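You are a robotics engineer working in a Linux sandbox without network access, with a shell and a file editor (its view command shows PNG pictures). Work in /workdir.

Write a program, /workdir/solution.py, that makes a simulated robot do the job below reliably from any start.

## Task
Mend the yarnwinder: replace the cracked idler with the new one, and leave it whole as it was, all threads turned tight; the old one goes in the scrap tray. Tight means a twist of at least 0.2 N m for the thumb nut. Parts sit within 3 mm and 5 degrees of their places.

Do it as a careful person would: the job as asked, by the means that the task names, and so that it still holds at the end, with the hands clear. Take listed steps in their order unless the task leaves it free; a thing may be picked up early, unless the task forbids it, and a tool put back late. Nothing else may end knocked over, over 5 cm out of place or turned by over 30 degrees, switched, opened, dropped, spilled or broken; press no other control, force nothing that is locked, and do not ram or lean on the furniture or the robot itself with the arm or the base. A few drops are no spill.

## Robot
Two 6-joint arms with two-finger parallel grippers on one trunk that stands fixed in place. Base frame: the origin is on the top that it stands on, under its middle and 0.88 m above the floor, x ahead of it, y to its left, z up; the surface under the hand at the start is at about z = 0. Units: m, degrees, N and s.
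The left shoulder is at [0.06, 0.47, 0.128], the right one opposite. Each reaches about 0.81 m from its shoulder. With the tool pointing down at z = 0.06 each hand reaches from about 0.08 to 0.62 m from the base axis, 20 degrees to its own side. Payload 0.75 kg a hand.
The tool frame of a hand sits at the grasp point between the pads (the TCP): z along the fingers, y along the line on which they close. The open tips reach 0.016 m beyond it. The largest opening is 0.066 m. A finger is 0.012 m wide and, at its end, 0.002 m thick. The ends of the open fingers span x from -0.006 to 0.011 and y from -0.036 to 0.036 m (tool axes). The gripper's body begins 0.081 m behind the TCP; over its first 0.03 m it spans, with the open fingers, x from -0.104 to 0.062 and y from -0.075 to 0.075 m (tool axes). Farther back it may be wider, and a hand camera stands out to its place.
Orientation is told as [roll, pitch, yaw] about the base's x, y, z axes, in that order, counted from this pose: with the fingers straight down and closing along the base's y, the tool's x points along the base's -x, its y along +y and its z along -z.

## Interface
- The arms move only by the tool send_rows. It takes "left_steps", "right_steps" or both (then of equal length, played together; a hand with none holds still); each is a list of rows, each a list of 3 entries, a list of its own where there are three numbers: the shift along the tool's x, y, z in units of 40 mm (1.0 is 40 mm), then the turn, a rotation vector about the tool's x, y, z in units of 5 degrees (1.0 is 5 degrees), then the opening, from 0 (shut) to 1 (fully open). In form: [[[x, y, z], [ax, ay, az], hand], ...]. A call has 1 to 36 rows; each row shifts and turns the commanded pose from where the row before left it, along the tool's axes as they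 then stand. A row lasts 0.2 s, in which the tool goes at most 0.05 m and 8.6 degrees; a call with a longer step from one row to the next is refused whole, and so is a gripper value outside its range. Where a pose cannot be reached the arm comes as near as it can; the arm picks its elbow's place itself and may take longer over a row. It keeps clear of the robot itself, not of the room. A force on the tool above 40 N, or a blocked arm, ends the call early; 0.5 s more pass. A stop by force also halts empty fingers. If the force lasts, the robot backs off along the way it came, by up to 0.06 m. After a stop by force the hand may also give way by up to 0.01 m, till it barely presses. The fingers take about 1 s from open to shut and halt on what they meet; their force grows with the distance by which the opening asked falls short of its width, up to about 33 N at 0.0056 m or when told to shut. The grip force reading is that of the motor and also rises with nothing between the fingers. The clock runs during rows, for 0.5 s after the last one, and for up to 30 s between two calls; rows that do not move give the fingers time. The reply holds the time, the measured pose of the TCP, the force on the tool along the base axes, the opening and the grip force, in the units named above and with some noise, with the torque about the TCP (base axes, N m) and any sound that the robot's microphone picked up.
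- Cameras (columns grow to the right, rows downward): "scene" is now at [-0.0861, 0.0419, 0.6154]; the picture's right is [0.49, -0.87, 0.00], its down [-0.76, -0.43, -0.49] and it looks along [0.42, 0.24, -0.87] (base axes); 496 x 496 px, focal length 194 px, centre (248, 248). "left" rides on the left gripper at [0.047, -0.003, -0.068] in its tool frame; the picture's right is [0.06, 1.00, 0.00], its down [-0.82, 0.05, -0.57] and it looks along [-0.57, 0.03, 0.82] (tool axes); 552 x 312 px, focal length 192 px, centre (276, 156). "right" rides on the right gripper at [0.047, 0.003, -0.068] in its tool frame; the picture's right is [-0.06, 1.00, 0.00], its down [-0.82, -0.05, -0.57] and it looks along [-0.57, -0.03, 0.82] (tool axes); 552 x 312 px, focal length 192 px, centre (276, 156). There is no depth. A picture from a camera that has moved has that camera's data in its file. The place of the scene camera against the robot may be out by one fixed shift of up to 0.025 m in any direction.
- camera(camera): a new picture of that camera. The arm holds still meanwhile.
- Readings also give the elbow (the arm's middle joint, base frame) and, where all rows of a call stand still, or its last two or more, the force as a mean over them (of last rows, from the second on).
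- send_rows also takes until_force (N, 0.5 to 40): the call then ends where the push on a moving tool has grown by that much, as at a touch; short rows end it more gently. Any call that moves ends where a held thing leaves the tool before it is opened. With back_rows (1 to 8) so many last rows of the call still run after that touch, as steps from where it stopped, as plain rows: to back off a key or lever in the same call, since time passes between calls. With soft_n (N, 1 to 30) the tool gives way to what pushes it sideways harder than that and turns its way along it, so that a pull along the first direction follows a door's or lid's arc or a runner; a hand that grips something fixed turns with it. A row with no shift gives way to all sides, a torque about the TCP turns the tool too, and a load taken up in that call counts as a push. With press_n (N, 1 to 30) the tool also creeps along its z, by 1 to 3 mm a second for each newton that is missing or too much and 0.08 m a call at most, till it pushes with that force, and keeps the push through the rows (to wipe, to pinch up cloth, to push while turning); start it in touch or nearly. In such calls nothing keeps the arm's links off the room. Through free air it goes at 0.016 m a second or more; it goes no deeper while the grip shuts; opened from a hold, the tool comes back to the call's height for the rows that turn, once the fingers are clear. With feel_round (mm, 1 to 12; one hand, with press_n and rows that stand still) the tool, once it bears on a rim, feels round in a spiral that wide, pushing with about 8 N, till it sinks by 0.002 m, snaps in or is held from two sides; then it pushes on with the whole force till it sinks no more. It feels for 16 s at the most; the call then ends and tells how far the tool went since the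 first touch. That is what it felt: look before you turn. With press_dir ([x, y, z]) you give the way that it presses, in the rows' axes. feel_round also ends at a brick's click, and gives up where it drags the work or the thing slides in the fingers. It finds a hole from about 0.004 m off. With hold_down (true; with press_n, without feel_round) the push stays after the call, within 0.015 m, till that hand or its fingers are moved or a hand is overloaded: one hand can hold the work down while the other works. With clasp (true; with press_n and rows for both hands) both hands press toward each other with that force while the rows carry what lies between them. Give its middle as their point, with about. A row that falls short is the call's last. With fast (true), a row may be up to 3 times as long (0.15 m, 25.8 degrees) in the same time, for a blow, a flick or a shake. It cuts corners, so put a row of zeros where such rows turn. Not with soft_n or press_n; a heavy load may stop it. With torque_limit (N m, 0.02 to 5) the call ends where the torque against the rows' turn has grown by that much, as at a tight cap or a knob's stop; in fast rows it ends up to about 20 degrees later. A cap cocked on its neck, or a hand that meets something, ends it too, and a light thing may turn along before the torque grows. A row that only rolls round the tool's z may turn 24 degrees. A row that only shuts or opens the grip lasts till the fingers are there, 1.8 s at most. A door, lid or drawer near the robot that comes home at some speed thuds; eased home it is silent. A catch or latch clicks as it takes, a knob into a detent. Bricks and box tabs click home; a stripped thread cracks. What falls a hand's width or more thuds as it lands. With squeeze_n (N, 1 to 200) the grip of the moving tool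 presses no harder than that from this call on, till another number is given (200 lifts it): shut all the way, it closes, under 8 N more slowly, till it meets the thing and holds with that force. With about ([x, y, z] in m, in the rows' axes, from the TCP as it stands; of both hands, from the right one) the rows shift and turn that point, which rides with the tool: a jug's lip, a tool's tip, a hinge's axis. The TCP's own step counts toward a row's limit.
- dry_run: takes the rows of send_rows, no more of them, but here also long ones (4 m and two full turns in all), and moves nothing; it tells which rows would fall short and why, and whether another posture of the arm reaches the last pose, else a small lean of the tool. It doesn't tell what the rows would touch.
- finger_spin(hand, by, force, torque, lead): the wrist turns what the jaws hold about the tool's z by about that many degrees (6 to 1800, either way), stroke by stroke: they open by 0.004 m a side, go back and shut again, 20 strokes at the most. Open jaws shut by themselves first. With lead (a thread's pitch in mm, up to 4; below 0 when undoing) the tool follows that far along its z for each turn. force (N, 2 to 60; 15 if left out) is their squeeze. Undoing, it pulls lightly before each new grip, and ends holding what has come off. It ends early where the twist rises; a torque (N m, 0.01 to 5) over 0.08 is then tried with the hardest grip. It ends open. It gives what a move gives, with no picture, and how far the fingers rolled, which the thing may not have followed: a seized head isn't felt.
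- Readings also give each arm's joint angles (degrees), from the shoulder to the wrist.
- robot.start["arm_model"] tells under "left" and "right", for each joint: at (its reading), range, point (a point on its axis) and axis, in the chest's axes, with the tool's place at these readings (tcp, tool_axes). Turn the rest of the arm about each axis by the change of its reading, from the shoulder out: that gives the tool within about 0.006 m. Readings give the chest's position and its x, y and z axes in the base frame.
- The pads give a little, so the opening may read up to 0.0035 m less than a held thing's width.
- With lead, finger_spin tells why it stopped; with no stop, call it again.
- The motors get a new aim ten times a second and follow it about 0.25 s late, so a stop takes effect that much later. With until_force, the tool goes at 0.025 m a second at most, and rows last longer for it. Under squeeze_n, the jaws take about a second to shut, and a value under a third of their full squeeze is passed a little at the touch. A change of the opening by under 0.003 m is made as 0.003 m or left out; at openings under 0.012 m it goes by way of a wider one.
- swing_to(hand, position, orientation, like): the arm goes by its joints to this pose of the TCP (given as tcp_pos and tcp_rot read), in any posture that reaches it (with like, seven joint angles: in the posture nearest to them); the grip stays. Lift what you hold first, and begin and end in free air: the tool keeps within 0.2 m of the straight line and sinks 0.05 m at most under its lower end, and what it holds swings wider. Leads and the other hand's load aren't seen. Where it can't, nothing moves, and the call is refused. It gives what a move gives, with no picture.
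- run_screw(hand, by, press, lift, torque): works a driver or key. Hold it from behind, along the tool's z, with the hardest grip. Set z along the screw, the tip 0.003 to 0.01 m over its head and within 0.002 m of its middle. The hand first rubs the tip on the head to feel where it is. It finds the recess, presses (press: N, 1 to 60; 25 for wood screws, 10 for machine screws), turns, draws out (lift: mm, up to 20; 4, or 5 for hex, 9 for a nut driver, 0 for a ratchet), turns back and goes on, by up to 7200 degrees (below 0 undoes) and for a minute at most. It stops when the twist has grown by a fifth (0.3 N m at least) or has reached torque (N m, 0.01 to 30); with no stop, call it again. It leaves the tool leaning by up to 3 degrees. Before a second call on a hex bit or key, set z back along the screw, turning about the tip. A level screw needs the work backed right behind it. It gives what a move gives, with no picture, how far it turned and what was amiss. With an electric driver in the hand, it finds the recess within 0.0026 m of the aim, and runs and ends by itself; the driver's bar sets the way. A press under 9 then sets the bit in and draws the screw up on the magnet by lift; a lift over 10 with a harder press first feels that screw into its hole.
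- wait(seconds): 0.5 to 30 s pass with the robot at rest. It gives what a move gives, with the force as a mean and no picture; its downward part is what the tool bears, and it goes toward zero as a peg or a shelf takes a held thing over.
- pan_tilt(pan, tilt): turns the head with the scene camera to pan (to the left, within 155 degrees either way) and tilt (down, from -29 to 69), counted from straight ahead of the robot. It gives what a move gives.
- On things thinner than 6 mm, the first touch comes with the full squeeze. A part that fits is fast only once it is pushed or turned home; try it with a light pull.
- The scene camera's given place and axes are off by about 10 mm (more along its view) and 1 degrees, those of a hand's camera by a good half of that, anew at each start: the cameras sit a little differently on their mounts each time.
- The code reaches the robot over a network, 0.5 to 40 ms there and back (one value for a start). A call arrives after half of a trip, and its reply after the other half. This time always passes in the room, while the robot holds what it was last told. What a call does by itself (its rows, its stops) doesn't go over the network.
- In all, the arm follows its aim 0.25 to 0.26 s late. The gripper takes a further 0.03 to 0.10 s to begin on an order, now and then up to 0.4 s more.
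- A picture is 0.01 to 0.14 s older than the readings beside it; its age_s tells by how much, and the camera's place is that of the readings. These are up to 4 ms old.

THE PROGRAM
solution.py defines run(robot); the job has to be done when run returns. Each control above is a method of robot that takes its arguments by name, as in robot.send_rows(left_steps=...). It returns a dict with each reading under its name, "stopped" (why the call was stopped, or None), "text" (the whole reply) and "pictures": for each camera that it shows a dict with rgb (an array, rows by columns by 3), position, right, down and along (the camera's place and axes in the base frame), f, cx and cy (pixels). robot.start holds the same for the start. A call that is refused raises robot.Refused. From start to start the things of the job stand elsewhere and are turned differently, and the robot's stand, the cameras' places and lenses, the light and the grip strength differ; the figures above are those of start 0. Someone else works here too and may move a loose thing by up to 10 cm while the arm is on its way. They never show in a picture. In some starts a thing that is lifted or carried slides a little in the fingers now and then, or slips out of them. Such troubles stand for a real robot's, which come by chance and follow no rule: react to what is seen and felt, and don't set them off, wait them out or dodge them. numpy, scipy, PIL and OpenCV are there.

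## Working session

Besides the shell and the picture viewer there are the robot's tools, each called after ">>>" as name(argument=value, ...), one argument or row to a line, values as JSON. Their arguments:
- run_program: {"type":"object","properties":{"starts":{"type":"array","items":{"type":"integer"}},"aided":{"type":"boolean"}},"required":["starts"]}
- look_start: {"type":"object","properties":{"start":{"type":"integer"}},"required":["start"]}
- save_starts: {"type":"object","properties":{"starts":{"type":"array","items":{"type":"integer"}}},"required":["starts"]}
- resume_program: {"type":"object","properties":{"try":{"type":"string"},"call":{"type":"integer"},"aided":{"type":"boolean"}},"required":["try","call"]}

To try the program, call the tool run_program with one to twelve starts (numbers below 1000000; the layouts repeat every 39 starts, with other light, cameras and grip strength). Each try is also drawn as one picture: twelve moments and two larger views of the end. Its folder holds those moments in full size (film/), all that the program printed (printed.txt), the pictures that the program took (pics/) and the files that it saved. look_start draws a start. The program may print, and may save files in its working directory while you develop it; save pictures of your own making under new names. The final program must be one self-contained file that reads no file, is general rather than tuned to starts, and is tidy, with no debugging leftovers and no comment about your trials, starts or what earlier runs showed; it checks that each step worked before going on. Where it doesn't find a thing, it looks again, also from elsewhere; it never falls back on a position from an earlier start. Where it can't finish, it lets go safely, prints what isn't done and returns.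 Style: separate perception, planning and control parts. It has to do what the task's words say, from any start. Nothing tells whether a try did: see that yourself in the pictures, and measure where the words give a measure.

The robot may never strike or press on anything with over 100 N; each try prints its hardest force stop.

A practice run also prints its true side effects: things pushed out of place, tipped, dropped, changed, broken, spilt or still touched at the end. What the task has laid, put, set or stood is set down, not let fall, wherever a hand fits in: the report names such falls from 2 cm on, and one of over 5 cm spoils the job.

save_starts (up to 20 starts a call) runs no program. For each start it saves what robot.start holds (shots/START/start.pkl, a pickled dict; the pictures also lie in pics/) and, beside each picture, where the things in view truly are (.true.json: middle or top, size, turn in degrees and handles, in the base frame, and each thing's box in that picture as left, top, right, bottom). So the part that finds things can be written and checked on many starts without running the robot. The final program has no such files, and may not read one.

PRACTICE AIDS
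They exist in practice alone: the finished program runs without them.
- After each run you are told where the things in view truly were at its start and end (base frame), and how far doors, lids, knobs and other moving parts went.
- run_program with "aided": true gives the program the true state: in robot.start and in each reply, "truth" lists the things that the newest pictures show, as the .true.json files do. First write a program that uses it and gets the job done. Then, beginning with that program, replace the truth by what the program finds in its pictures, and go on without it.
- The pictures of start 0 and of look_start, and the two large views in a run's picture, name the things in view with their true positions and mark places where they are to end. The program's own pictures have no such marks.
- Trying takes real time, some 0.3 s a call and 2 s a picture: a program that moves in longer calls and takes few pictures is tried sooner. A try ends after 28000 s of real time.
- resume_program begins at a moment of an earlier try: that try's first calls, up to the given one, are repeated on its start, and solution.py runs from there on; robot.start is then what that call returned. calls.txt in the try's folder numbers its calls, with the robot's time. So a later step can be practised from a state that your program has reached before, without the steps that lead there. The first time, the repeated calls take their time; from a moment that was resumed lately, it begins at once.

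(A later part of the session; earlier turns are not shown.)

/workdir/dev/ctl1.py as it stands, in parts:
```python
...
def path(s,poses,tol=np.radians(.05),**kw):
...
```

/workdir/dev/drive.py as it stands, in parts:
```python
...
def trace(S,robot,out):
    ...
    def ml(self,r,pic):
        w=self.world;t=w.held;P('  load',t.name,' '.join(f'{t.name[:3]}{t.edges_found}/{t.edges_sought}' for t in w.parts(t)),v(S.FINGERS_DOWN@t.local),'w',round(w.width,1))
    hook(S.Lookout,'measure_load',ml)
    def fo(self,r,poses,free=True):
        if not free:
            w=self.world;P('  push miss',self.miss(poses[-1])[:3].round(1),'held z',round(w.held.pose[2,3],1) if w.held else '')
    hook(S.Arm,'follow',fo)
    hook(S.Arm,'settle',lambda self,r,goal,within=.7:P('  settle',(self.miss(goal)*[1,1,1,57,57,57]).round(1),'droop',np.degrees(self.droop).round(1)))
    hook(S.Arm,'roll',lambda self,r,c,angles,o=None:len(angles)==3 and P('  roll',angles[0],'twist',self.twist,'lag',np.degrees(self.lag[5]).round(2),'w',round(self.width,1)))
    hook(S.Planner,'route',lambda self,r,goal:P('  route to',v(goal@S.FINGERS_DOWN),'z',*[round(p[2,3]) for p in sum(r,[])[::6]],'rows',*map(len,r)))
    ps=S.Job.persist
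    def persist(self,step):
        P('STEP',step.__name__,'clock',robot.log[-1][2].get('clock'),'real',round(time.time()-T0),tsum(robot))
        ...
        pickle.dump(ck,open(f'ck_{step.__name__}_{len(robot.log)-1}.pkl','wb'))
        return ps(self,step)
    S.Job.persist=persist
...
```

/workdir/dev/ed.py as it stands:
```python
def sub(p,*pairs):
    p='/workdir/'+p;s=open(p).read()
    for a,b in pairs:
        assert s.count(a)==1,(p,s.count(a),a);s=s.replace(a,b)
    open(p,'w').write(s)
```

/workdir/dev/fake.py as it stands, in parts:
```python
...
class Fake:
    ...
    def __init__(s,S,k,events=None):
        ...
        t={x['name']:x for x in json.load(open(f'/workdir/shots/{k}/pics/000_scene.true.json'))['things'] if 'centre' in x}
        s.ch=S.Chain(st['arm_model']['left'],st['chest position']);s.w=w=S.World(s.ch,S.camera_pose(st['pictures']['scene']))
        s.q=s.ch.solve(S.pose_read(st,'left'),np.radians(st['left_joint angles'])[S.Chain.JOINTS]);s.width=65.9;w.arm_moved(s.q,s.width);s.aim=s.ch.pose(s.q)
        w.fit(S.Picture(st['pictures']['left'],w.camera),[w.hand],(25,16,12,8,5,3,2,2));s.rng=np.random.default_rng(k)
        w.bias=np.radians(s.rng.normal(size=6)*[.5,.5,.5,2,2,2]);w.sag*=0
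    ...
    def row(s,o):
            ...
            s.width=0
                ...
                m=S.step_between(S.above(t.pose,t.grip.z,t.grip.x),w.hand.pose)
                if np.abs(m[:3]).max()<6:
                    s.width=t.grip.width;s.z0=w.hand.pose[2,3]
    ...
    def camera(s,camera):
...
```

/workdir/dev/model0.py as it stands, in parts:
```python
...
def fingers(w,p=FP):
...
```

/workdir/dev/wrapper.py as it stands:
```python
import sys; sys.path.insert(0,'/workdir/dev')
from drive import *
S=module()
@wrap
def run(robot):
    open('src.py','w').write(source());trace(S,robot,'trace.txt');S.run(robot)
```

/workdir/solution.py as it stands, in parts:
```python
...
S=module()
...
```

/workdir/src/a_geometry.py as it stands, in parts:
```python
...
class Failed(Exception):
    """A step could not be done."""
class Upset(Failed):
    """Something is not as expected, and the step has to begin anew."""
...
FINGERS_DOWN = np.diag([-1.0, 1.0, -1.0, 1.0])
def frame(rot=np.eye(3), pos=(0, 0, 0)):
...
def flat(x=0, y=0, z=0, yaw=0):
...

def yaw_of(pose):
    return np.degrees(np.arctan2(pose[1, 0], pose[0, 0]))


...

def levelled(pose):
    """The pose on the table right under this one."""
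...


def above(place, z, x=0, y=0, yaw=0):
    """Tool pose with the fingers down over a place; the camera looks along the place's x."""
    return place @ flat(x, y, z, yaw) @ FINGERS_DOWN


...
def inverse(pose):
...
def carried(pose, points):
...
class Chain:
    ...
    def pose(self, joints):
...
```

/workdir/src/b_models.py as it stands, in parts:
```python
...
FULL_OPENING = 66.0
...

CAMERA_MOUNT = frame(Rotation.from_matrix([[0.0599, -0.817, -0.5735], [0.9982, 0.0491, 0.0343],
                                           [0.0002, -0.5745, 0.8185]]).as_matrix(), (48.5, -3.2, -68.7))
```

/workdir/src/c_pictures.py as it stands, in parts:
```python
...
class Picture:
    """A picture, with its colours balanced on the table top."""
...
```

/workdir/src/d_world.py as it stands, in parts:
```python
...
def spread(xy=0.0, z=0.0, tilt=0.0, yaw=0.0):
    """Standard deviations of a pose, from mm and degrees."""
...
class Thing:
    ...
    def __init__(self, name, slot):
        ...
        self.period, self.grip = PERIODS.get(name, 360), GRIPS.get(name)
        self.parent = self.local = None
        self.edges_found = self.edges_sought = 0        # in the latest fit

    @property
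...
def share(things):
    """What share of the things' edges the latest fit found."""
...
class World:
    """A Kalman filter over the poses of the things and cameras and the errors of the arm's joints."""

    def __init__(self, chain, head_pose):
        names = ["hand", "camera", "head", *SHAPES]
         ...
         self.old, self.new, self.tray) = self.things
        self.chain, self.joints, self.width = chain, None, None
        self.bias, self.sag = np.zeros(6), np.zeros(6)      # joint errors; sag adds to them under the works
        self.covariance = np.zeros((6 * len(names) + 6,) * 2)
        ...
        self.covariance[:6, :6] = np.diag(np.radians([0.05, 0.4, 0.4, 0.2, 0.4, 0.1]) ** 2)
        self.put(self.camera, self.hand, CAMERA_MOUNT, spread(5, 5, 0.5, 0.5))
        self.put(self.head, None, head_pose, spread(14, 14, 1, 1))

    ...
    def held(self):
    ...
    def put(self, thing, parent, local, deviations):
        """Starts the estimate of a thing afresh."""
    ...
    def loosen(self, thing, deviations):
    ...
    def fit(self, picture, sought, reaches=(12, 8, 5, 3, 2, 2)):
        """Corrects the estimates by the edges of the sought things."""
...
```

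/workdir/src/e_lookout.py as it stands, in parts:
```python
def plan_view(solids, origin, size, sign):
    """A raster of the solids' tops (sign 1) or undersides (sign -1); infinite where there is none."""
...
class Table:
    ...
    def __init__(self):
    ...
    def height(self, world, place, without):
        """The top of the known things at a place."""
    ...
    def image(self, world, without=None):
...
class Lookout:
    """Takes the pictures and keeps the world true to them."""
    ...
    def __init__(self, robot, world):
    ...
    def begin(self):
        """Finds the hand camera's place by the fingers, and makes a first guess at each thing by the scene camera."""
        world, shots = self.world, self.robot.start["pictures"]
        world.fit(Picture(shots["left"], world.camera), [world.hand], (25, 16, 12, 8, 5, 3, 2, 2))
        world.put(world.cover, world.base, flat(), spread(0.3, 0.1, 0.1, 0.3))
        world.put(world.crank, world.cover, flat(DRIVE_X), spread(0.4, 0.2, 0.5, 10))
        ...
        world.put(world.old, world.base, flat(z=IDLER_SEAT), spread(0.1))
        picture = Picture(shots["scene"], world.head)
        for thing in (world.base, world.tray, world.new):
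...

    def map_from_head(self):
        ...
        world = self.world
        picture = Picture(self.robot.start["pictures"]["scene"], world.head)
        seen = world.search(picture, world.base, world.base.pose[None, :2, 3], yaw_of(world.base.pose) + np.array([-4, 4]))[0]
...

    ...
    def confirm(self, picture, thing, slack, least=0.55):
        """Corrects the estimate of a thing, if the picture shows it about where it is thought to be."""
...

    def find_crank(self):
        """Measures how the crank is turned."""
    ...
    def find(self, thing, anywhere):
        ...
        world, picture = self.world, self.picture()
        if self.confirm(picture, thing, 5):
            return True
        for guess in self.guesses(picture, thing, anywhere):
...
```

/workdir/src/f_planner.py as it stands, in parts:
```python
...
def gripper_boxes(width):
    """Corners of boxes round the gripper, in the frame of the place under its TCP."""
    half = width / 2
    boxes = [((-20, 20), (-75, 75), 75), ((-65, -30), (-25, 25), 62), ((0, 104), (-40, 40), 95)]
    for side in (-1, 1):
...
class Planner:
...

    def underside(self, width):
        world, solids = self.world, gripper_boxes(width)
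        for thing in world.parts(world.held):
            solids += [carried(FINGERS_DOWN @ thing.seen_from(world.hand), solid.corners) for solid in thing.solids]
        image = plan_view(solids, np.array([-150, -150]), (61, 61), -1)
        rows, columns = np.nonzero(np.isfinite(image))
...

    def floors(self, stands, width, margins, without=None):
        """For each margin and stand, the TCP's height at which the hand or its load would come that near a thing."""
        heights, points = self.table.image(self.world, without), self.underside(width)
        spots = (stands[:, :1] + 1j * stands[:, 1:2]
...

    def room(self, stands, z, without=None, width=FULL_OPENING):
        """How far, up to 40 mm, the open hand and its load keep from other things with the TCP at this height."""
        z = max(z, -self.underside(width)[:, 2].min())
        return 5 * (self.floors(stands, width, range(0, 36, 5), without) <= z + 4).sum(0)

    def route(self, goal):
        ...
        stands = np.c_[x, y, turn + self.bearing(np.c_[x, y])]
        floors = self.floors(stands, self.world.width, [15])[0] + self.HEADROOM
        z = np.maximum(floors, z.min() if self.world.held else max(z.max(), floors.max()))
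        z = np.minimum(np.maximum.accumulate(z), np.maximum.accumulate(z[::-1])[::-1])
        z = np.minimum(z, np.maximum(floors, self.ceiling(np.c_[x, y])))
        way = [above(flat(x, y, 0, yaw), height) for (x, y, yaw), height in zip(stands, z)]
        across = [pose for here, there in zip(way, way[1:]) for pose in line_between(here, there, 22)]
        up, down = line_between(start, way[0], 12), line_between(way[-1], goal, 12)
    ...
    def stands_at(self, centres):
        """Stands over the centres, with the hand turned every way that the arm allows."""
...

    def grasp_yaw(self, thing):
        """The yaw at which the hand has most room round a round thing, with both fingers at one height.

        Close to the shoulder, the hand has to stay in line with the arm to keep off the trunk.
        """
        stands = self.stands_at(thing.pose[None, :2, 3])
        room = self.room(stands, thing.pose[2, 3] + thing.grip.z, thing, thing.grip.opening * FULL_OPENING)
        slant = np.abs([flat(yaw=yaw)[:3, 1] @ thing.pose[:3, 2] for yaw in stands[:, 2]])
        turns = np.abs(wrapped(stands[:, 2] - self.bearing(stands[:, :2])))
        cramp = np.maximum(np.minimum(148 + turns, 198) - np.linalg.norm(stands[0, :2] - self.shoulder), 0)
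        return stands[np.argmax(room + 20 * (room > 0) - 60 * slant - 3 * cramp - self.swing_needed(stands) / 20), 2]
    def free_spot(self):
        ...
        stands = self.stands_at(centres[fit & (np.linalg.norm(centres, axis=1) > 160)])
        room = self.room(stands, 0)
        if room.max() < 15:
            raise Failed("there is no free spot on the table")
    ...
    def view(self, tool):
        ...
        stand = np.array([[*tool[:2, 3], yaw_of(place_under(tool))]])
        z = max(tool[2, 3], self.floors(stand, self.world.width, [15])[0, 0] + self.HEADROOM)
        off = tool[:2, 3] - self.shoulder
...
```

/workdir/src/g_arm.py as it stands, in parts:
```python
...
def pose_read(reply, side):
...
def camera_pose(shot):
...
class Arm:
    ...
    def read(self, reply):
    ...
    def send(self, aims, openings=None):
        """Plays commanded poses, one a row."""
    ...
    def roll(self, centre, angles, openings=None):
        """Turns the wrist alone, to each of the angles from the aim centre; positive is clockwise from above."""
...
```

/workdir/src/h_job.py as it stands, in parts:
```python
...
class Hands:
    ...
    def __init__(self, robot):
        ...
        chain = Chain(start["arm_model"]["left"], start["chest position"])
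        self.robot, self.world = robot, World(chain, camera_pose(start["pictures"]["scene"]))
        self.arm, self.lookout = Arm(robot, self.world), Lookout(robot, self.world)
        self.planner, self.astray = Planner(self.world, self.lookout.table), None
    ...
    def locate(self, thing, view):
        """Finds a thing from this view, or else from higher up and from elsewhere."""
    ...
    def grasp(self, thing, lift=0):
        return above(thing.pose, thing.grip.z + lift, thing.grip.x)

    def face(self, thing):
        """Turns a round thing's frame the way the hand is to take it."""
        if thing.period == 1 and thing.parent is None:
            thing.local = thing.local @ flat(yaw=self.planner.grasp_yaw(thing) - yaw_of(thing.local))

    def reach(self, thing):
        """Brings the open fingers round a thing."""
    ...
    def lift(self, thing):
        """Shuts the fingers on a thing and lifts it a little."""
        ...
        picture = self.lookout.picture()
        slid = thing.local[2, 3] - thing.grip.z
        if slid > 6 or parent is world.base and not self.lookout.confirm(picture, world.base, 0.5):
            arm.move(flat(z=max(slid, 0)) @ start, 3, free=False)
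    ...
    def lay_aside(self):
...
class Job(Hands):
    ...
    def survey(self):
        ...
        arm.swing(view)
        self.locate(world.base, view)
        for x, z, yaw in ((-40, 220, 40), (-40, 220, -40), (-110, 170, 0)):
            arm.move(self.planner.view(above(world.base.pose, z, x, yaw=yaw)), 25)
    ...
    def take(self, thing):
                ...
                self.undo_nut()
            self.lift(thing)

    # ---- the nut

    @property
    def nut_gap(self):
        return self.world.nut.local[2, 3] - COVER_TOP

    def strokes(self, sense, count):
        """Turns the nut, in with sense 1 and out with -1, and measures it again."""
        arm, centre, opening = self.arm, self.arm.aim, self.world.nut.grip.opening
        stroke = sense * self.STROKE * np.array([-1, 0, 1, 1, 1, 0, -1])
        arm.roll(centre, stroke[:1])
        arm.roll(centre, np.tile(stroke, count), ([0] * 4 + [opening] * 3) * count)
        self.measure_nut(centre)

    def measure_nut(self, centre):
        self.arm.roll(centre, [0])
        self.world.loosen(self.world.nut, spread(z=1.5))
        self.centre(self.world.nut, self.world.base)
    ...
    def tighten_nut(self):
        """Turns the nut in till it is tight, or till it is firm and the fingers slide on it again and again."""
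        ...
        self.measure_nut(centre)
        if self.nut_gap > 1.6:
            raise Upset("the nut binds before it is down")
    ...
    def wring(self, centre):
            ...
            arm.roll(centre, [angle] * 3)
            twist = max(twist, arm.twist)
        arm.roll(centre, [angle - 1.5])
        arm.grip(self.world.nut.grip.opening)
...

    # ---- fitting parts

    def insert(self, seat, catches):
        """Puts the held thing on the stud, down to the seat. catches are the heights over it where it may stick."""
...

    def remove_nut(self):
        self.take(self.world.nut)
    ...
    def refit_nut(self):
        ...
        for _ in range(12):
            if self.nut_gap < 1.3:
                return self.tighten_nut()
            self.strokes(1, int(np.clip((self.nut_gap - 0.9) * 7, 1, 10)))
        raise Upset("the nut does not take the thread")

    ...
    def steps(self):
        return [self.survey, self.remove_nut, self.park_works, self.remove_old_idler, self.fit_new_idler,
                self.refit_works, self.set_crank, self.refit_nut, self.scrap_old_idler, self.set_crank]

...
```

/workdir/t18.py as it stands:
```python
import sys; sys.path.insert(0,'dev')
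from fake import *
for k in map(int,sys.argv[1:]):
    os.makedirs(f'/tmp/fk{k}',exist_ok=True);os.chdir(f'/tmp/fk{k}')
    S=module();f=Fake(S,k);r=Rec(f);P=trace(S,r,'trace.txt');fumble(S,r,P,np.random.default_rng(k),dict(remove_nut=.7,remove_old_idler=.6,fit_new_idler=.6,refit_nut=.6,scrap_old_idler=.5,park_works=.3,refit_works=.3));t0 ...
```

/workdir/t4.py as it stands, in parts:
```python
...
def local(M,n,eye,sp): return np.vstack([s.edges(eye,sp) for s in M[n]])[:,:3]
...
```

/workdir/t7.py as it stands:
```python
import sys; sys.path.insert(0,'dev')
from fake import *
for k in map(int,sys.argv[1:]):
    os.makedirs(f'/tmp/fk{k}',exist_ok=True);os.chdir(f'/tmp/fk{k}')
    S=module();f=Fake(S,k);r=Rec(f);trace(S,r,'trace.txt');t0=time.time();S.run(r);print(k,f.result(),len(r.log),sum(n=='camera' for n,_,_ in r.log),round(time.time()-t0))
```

```bash
cd /workdir && cp -r src dev/src_v1 && cat > /tmp/e3.py <<'EOF'
import sys; sys.path.insert(0,'dev')
from ed import sub
# ---- lean
sub('src/a_geometry.py',
('''def yaw_of(pose):''','''def leant(angle):
    """A pose with its z leaning toward x."""
    return frame(Rotation.from_euler("y", angle, degrees=True).as_matrix())


def yaw_of(pose):'''),
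('''def levelled(pose):''','''def lean_of(tool):
    """How far the hand leans the way its camera looks."""
    return np.degrees(np.arcsin(np.clip(tool[2, 0], -1, 1)))


def levelled(pose):'''),
('''def above(place, z, x=0, y=0, yaw=0):''','''def above(place, z, x=0, y=0, yaw=0, lean=0):'''),
('''    return place @ flat(x, y, z, yaw) @ FINGERS_DOWN''','''    return place @ flat(x, y, z, yaw) @ leant(lean) @ FINGERS_DOWN'''))
sub('src/b_models.py',
('''
CAMERA_MOUNT = frame(Rotation.from_matrix([[0.0599, -0.817, -0.5735], [0.9982, 0.0491, 0.0343],
                                           [0.0002, -0.5745, 0.8185]]).as_matrix(), (48.5, -3.2, -68.7))
''',''))
sub('src/d_world.py',
('''        self.parent = self.local = None
''','''        self.parent = self.local = None
        self.lean = 0                                   # of the hand, to take it
'''),
('''    def __init__(self, chain, head_pose):''','''    def __init__(self, chain, camera_mount, head_pose):'''),
('''        self.chain, self.joints, self.width = chain, None, None
''','''        self.chain, self.camera_mount, self.joints, self.width = chain, camera_mount, None, None
'''),
('''        self.put(self.camera, self.hand, CAMERA_MOUNT, spread(5, 5, 0.5, 0.5))
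''','''        self.put(self.camera, self.hand, camera_mount, spread())
'''))
sub('src/e_lookout.py',
('''        """Finds the hand camera's place by the fingers, and makes a first guess at each thing by the scene camera."""
        world, shots = self.world, self.robot.start["pictures"]
        world.fit(Picture(shots["left"], world.camera), [world.hand], (25, 16, 12, 8, 5, 3, 2, 2))
''','''        """Makes a first guess at each thing by the scene camera."""
        world = self.world
'''),
('''Picture(shots["scene"], world.head)''','''Picture(self.robot.start["pictures"]["scene"], world.head)'''),
('''    def find_crank(self):''','''    def find_fingers(self, picture):
        """Measures the hand camera's place by the fingers, trying from ever farther off its given place."""
        world = self.world
        for offset in sorted(itertools.product((0, -7, 7), (0, -7, 7), (0, -12, 12)), key=np.linalg.norm):
            world.put(world.camera, world.hand, world.camera_mount @ flat(*offset), spread(4.5, 7, 0.5, 0.5))
            world.fit(picture, [world.hand], (25, 16, 12, 8, 5, 3, 2, 2))
            if share([world.hand]) > 0.68:
                return True
        return False

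    def find_crank(self):'''),
('''        if self.confirm(picture, thing, 5):
''','''        if thing is world.hand:
            return self.find_fingers(picture)
        if self.confirm(picture, thing, 5):
'''))
sub('src/f_planner.py',
('''((-65, -30), (-25, 25), 62), ((0, 104), (-40, 40), 95)]''','''((-65, -30), (-25, 25), 62), ((0, 60), (-40, 40), 95),
             ((60, 104), (-40, 40), 95)]'''),
('''    def underside(self, width):
        world, solids = self.world, gripper_boxes(width)
''','''    def underside(self, width, lean):
        world, solids = self.world, gripper_boxes(width)
'''),
('''plan_view(solids, np.array([-150, -150]), (61, 61), -1)''','''plan_view([carried(leant(lean), corners) for corners in solids], np.array([-150, -150]), (61, 61), -1)'''),
('''    def floors(self, stands, width, margins, without=None):''','''    def floors(self, stands, width, lean, margins, without=None):'''),
('''self.table.image(self.world, without), self.underside(width)''','''self.table.image(self.world, without), self.underside(width, lean)'''),
('''    def room(self, stands, z, without=None, width=FULL_OPENING):''','''    def room(self, stands, z, without=None, width=FULL_OPENING, lean=0):'''),
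('''-self.underside(width)[:, 2].min())''','''-self.underside(width, lean)[:, 2].min())'''),
('''self.floors(stands, width, range(0, 36, 5), without)''','''self.floors(stands, width, lean, range(0, 36, 5), without)'''),
('''        floors = self.floors(stands, self.world.width, [15])[0] + self.HEADROOM
''','''        floors = np.maximum(*[self.floors(stands, self.world.width, lean_of(tool), [15])[0]
                              for tool in (start, goal)]) + self.HEADROOM
'''),
('''        way = [above(flat(x, y, 0, yaw), height) for (x, y, yaw), height in zip(stands, z)]
''','''        leans = np.linspace(lean_of(start), lean_of(goal), count)
        way = [above(flat(x, y, 0, yaw), height, lean=lean) for (x, y, yaw), height, lean in zip(stands, z, leans)]
'''),
('''    def grasp_yaw(self, thing):
        """The yaw at which the hand has most room round a round thing, with both fingers at one height.

        Close to the shoulder, the hand has to stay in line with the arm to keep off the trunk.
        """
        stands = self.stands_at(thing.pose[None, :2, 3])
        room = self.room(stands, thing.pose[2, 3] + thing.grip.z, thing, thing.grip.opening * FULL_OPENING)
''','''    def cramped(self, thing):
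        """Whether a thing lies so close to the arm's pedestal that the hand has to lean away from that."""
        return np.linalg.norm(thing.pose[:2, 3] - self.shoulder) < 160

    def grasp_yaw(self, thing):
        """The yaw at which the hand has most room round a round thing, with both fingers at one height.

        Near the pedestal, the hand has to stay in line with the arm.
        """
        stands = self.stands_at(thing.pose[None, :2, 3])
        room = self.room(stands, thing.pose[2, 3] + thing.grip.z, thing, thing.grip.opening * FULL_OPENING, thing.lean)
'''),
('''np.maximum(np.minimum(148 + turns, 198) - np.linalg.norm(stands[0, :2] - self.shoulder), 0)''',
 '''np.maximum(np.minimum(150 + turns, 198) - thing.lean - np.linalg.norm(stands[0, :2] - self.shoulder), 0)'''),
('''        room = self.room(stands, 0)
''','''        room = self.room(stands, 0, lean=lean_of(inverse(world.held.local)))
'''),
('''self.floors(stand, self.world.width, [15])''','''self.floors(stand, self.world.width, lean_of(tool), [15])'''))
sub('src/h_job.py',
('''World(chain, camera_pose(start["pictures"]["scene"]))
''','''World(chain, mount, camera_pose(start["pictures"]["scene"]))
'''),
('''        self.robot, self.world = robot,''','''        mount = inverse(pose_read(start, "left")) @ camera_pose(start["pictures"]["left"])
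        self.robot, self.world = robot,'''),
('''        return above(thing.pose, thing.grip.z + lift, thing.grip.x)
''','''        return above(thing.pose, thing.grip.z + lift, thing.grip.x + thing.lean / 4, lean=thing.lean)
'''),
('''        if thing.period == 1 and thing.parent is None:
''','''        if thing.period == 1 and thing.parent is None:
            thing.lean = 22 * self.planner.cramped(thing)
'''),
('''        slid = thing.local[2, 3] - thing.grip.z
''','''        slid = (inverse(thing.local)[2, 3]) - thing.grip.z
'''),
('''        self.locate(world.base, view)
''','''        self.locate(world.hand, view)
        self.locate(world.base, view)
'''),
('''            self.lift(thing)

    # ---- the nut''','''            self.lift(thing)
        if thing.lean:
            self.lay_aside()
            self.take(thing)

    # ---- the nut'''),
('''    def remove_nut(self):''','''    def make_new_idler_handy(self):
        if self.world.held is None and self.planner.cramped(self.world.new):
            self.reach(self.world.new)
            self.lift(self.world.new)
        if self.world.held:
            self.lay_aside()

    def remove_nut(self):'''),
('''        return [self.survey, self.remove_nut, self.park_works, self.remove_old_idler, self.fit_new_idler,
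                self.refit_works, self.set_crank, self.refit_nut, self.scrap_old_idler, self.set_crank]''',
'''        return [self.survey, self.make_new_idler_handy, self.remove_nut, self.park_works, self.remove_old_idler,
                self.fit_new_idler, self.refit_works, self.set_crank, self.refit_nut, self.scrap_old_idler, self.set_crank]'''),
# ---- strokes
('''        """Turns the nut, in with sense 1 and out with -1, and measures it again."""
        arm, centre, opening = self.arm, self.arm.aim, self.world.nut.grip.opening
        stroke = sense * self.STROKE * np.array([-1, 0, 1, 1, 1, 0, -1])
        arm.roll(centre, stroke[:1])
        arm.roll(centre, np.tile(stroke, count), ([0] * 4 + [opening] * 3) * count)
        self.measure_nut(centre)

    def measure_nut(self, centre):
        self.arm.roll(centre, [0])
''','''        """Turns the nut, in with sense 1 and out with -1, and measures it again. Tells whether it got firm."""
        arm, centre, grip = self.arm, self.arm.aim, self.world.nut.grip
        for _ in range(count):
            arm.roll(centre, sense * self.STROKE * np.array([1, 0, -1, -1, 0, 1, 1, 1]), [grip.opening] * 3 + [0] * 5)
            self.check_nut_grip()
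            firm = sense > 0 and arm.twist > self.FIRM
            if firm:
                break
        arm.grip(grip.opening)
        self.measure_nut(centre)
        return firm

    def check_nut_grip(self):
        if abs(self.arm.width - self.world.nut.grip.width) > 3:
            raise Upset("the fingers are not on the nut")

    def measure_nut(self, centre):
        self.arm.roll(centre, [0])
'''),
('''        if self.nut_gap > 1.6:''','''        if self.nut_gap > 2.5:'''),
('''            twist = max(twist, arm.twist)
''','''            self.check_nut_grip()
            twist = max(twist, arm.twist)
'''),
('''            if self.nut_gap < 1.3:
                return self.tighten_nut()
            self.strokes(1, int(np.clip((self.nut_gap - 0.9) * 7, 1, 10)))
''','''            if self.nut_gap < 1.3 or self.strokes(1, int(np.clip((self.nut_gap - 0.9) * 7, 1, 10))):
                return self.tighten_nut()
'''))
sub('src/h_job.py',('(inverse(thing.local)[2, 3])','inverse(thing.local)[2, 3]'))
sub('dev/fake.py',
('''S.World(s.ch,S.camera_pose(st['pictures']['scene']))''','''S.World(s.ch,S.inverse(S.pose_read(st,'left'))@S.camera_pose(st['pictures']['left']),S.camera_pose(st['pictures']['scene']))'''),
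('''w.fit(S.Picture(st['pictures']['left'],w.camera),[w.hand],(25,16,12,8,5,3,2,2));''','''S.Lookout(None,w).find_fingers(S.Picture(st['pictures']['left'],w.camera));'''),
('''np.abs(m[:3]).max()<6''','''np.abs(m[:3]).max()<8'''))
EOF
python3 /tmp/e3.py && (OMP_NUM_THREADS=1 python3 t7.py 70 > /tmp/a.txt 2>&1 &) ; OMP_NUM_THREADS=1 python3 t7.py 72; sleep 5; cat /tmp/a.txt; sed -n '/make_new/,/STEP remove_nut/p' /tmp/fk72/trace.txt | cut -c1-170; grep -h "roll" runs/038_start74/trace.txt | cut -d' ' -f5,7 | tr '\n' ';'
```

```text
[456] The nut is tight at a reading of 0.47 N m.
[485] The yarnwinder is mended.
72 nut:base55 cover:base0 old idler:tray4 new idler:base27 tight 0.35 crank 0.0 487 81 62
[435] The nut is tight at a reading of 0.47 N m.
[464] The yarnwinder is mended.
70 nut:base55 cover:base0 old idler:tray4 new idler:base27 tight 0.35 crank 0.0 466 75 58
[17] STEP make_new_idler_handy clock None real 23 
[17]   route to [150.1 357.7 119.5 -51.2  22. ] z 254 254 220 153 rows 10 12
[20]   look new idler OK new98/98 han157/157 ag [0.86] d [ 0.4  0.4 -0.3 -0. ] tcp [  6.6  -0.4 119.6   0.   22. ]
[21]   route to [150.8 357.5  44.5 -51.1  22. ] z 109 44 rows 7
[23]   look new idler OK new158/158 han157/157 ag [0.92] d [0.2 0.1 0.2 0. ] tcp [ 6.8 -0.1 44.2 -0.  22. ]
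[24]   settle [ 0.  -0.1  0.1 -0.   0.   0. ] droop [ 0.  -1.  -0.3 -0.  -0.   0. ]
[26]   look new idler OK new198/198 han156/157 ag [0.92] d [0.  0.  0.1 0. ] tcp [ 7.  -0.1 19.4 -0.  22. ]
[26]   settle [ 0.  -0.1  0.1 -0.   0.   0. ] droop [ 0.  -1.  -0.3 -0.  -0.   0. ]
[29]   push miss [-0.1  0.  -0.1] held z 11.1
[30]   load new idler new179/179 [  0.7   0.1 -20.6   0.   21.9] w 50.0
[30]   route to [116.8 268.2  39.4 -74.3  21.9] z 34 51 39 rows 13
[32]   load new idler new179/179 [  0.7   0.1 -20.6   0.   21.9] w 50.0
[34]   push miss [ 1.1  0.1 -2.8] held z -0.0
[37]   push miss [0.1 0.  0.2] held z 
[38]   look new idler OK new158/158 han155/155 ag [0.92] d [ 0.   0.1 -0.  -0. ] tcp [ 6.9 -0.1 44.3  0.  21.9]
[38] STEP remove_nut clock None real 25 
-10 0.05;0 0.04;10 0.05;20 0.05;-10 0.04;0 0.11;10 0.08;20 0.03;-10 0.07;0 0.02;10 0.08;20 0.05;-10 0.04;0 0.05;10 0.1;20 0.03;-10 0.02;0 0.09;10 0.09;20 0.03;-10 0.09;0 0.36;3 0.41;6 0.39;9 0.31;12 0.34;15 0.27;18 0.15;20 0.13;-10 0.13;0 0.57;
```

```bash
cd /workdir && python3 - <<'EOF'
import re
p='src/h_job.py';s=open(p).read()
a=s.index('    def strokes(self, sense, count):');b=s.index('    # ---- fitting parts')
s=s[:a]+'''    def roll_nut(self, centre, angles, openings=None):
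        """Turns the wrist, which ends with the nut in the fingers. Gives the twist."""
        self.arm.roll(centre, angles, openings)
        if abs(self.arm.width - self.world.nut.grip.width) > 3:
            raise Upset("the fingers are not on the nut")
        return self.arm.twist

    def free_nut(self, centre):
        self.arm.send([self.arm.aim] * 4 + [centre], [self.world.nut.grip.opening] * 5)

    def measure_nut(self):
        self.world.loosen(self.world.nut, spread(z=1.5))
        self.centre(self.world.nut, self.world.base)

    def strokes(self, sense, count):
        """Turns the nut, in with sense 1 and out with -1, and measures it again. Tells whether it got firm."""
        centre, angles = self.arm.aim, sense * self.STROKE * np.array([1, 0, -1, -1, 0, 1, 1, 1])
        openings = [self.world.nut.grip.opening] * 3 + [0] * 5
        firm = any(self.roll_nut(centre, angles, openings) > self.FIRM and sense > 0 for _ in range(count))
        self.free_nut(centre)
        self.measure_nut()
        return firm

    def undo_nut(self):
        for _ in range(12):
            last = self.nut_gap > THREAD_TOP - COVER_TOP - 0.8
            self.strokes(-1, 20 if last else 10)
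            if last:
                return
        raise Failed("the nut does not come off")

    def tighten_nut(self):
        """Turns the nut in till it is tight, or till it is firm and the fingers slide on it again and again."""
        twists = []
        while max(twists, default=0) < self.TIGHT and sum(twist > self.FIRM for twist in twists) < 3:
            if len(twists) > 24:
                raise Upset("the nut does not get tight")
            twists.append(self.wring())
            if twists[-1] > self.FIRM:
                self.measure_nut()
        if self.nut_gap > 2.5:
            raise Upset("the nut binds before it is down")
        print(f"The nut is tight at a reading of {max(twists):.2f} N m.")

    def wring(self):
        """One stroke in small steps, which ends where the nut is tight or the fingers slide. Gives the greatest twist."""
        centre, angle, twist, most = self.arm.aim, -self.STROKE, 0, 0
        self.roll_nut(centre, [angle] * 5, [self.world.nut.grip.opening] + [0] * 4)
        while angle < self.STROKE and most < self.TIGHT and (most <= self.FIRM or twist > most - 0.07):
            angle = min(self.STROKE, angle + (10 if most < 0.25 else 3))
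            twist = self.roll_nut(centre, [angle] * 3)
            most = max(most, twist)
        self.arm.roll(centre, [angle - 1.5])
        self.free_nut(centre)
        return most

'''+s[b:]
s=s.replace('''        """Turns a round thing's frame the way the hand is to take it."""
        if thing.period == 1 and thing.parent is None:
            thing.lean = 22 * self.planner.cramped(thing)
''','''        """Chooses how the hand is to take a loose round thing, and turns the thing's frame that way."""
        loose = thing.period == 1 and thing.parent is None
        thing.lean = 22 if loose and self.planner.cramped(thing) else 0
        if loose:
''')
open(p,'w').write(s)
EOF
sed -i "s/len(angles)==3 and P('  roll',angles\[0\]/len(angles) in (3,8) and P('  roll',angles[-1]/" dev/drive.py
(OMP_NUM_THREADS=1 python3 t18.py 111 > /tmp/a.txt 2>&1 &) ; OMP_NUM_THREADS=1 python3 t7.py 176; sleep 25; cat /tmp/a.txt; cp dev/wrapper.py solution.py
```

```text
[418] The nut is tight at a reading of 0.48 N m.
[448] The yarnwinder is mended.
176 nut:base55 cover:base0 old idler:tray4 new idler:base27 tight 0.36 crank 0.0 450 75 55
   FAKE: fall nut 33.1
[157] Beginning anew, because the nut slipped out of the fingers.
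   FAKE: fall old idler 38.4
[247] Beginning anew, because the old idler slipped out of the fingers.
   FAKE: fall cover 34.6
[317] Beginning anew, because the cover slipped out of the fingers.
   FAKE: fall nut 118.4
[373] Beginning anew, because the nut slipped out of the fingers.
[537] The nut is tight at a reading of 0.48 N m.
   FAKE: fall old idler 21.9
[553] Beginning anew, because the old idler slipped out of the fingers.
[587] The yarnwinder is mended.
111 nut:base55 cover:base0 old idler:tray4 new idler:base27 tight 0.36 crank 0.0 589 107 67
```

```bash
cd /workdir && for d in runs/03[348]_*; do awk '/PRINT The nut is tight/{print last} /look base OK.* nut [0-9]/{for(i=1;i<=NF;i++) if($i=="nut") last=$(i+1)}' $d/trace.txt; done | sort -n | tr '\n' ' '; echo; for d in runs/03[348]_*; do grep -c " roll 20 " $d/trace.txt; done | tr '\n' ' '; echo;  for d in runs/034_*; do grep " roll " $d/trace.txt | awk '{printf "%s:%s ",$3,$5}' | tail -c 110; echo; done
```

```text
55.00 55.09 55.26 55.33 55.35 55.35 55.44 55.45 55.49 55.50 55.55 55.56 55.57 55.64 55.65 55.76 55.78 56.01 56.13 56.36 
0 2 0 2 0 2 0 1 1 1 2 2 4 0 1 0 0 1 5 0 7 0 4 2 0 0 6 
10:0.14 20:0.1 -10:0.09 0:0.09 10:0.12 20:0.1 -10:0.09 0:0.1 10:0.01 20:0.17 -10:0.34 -7:0.38 -4:0.36 -1:0.48 

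-10:0.05 0:0.14 10:0.11 20:0.19 -10:0.4 -7:0.35 -4:0.33 -1:0.24 2:0.2 5:0.2 8:0.08 11:0.24 14:0.37 17:0.48 
-10:0.18 0:0.59 
-10:0.35 -7:0.26 -4:0.19 -1:0.15 2:0.26 5:0.32 8:0.41 11:0.44 14:0.53 
-10:0.06 0:0.07 10:0.06 20:0.3 -10:0.24 0:0.5 
:0.08 20:0.11 -10:0.06 0:0.05 10:0.07 20:0.06 -10:0.09 0:0.1 10:0.29 13:0.37 16:0.34 19:0.34 20:0.36 -10:0.54 

0:0.06 10:0.08 20:0.12 -10:0.03 0:0.09 10:0.04 20:0.04 -10:0.07 0:0.07 10:0.01 20:0.11 -10:0.11 0:0.33 3:0.45 
-10:0.24 0:0.44 3:0.46 
.06 -10:0.04 0:0.06 10:0.17 20:0.33 -10:0.4 -7:0.4 -4:0.32 -1:0.27 2:0.22 5:0.18 8:0.1 11:0.16 14:0.3 17:0.45 
04 10:0.08 20:0.01 -10:0.03 0:0.25 3:0.38 6:0.41 9:0.39 12:0.35 15:0.32 18:0.26 20:0.19 -10:0.06 0:0.39 3:0.5 
```

```bash
cd /workdir && cat > /tmp/e4.py <<'EOF'
import sys; sys.path.insert(0,'dev')
from ed import sub
sub('src/h_job.py',
('''if self.nut_gap < 1.3 or self.strokes(1, int(np.clip((self.nut_gap - 0.9) * 7, 1, 10))):''','''if self.nut_gap < 2 or self.strokes(1, int(np.clip((self.nut_gap - 1.6) * 7, 1, 10))):'''),
('len(twists) > 24','len(twists) > 30'))
EOF
python3 /tmp/e4.py; OMP_NUM_THREADS=1 python3 t7.py 175
```

```text
[439] The nut is tight at a reading of 0.49 N m.
[468] The yarnwinder is mended.
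175 nut:base55 cover:base0 old idler:tray4 new idler:base27 tight 0.37 crank 0.0 470 74 57
```

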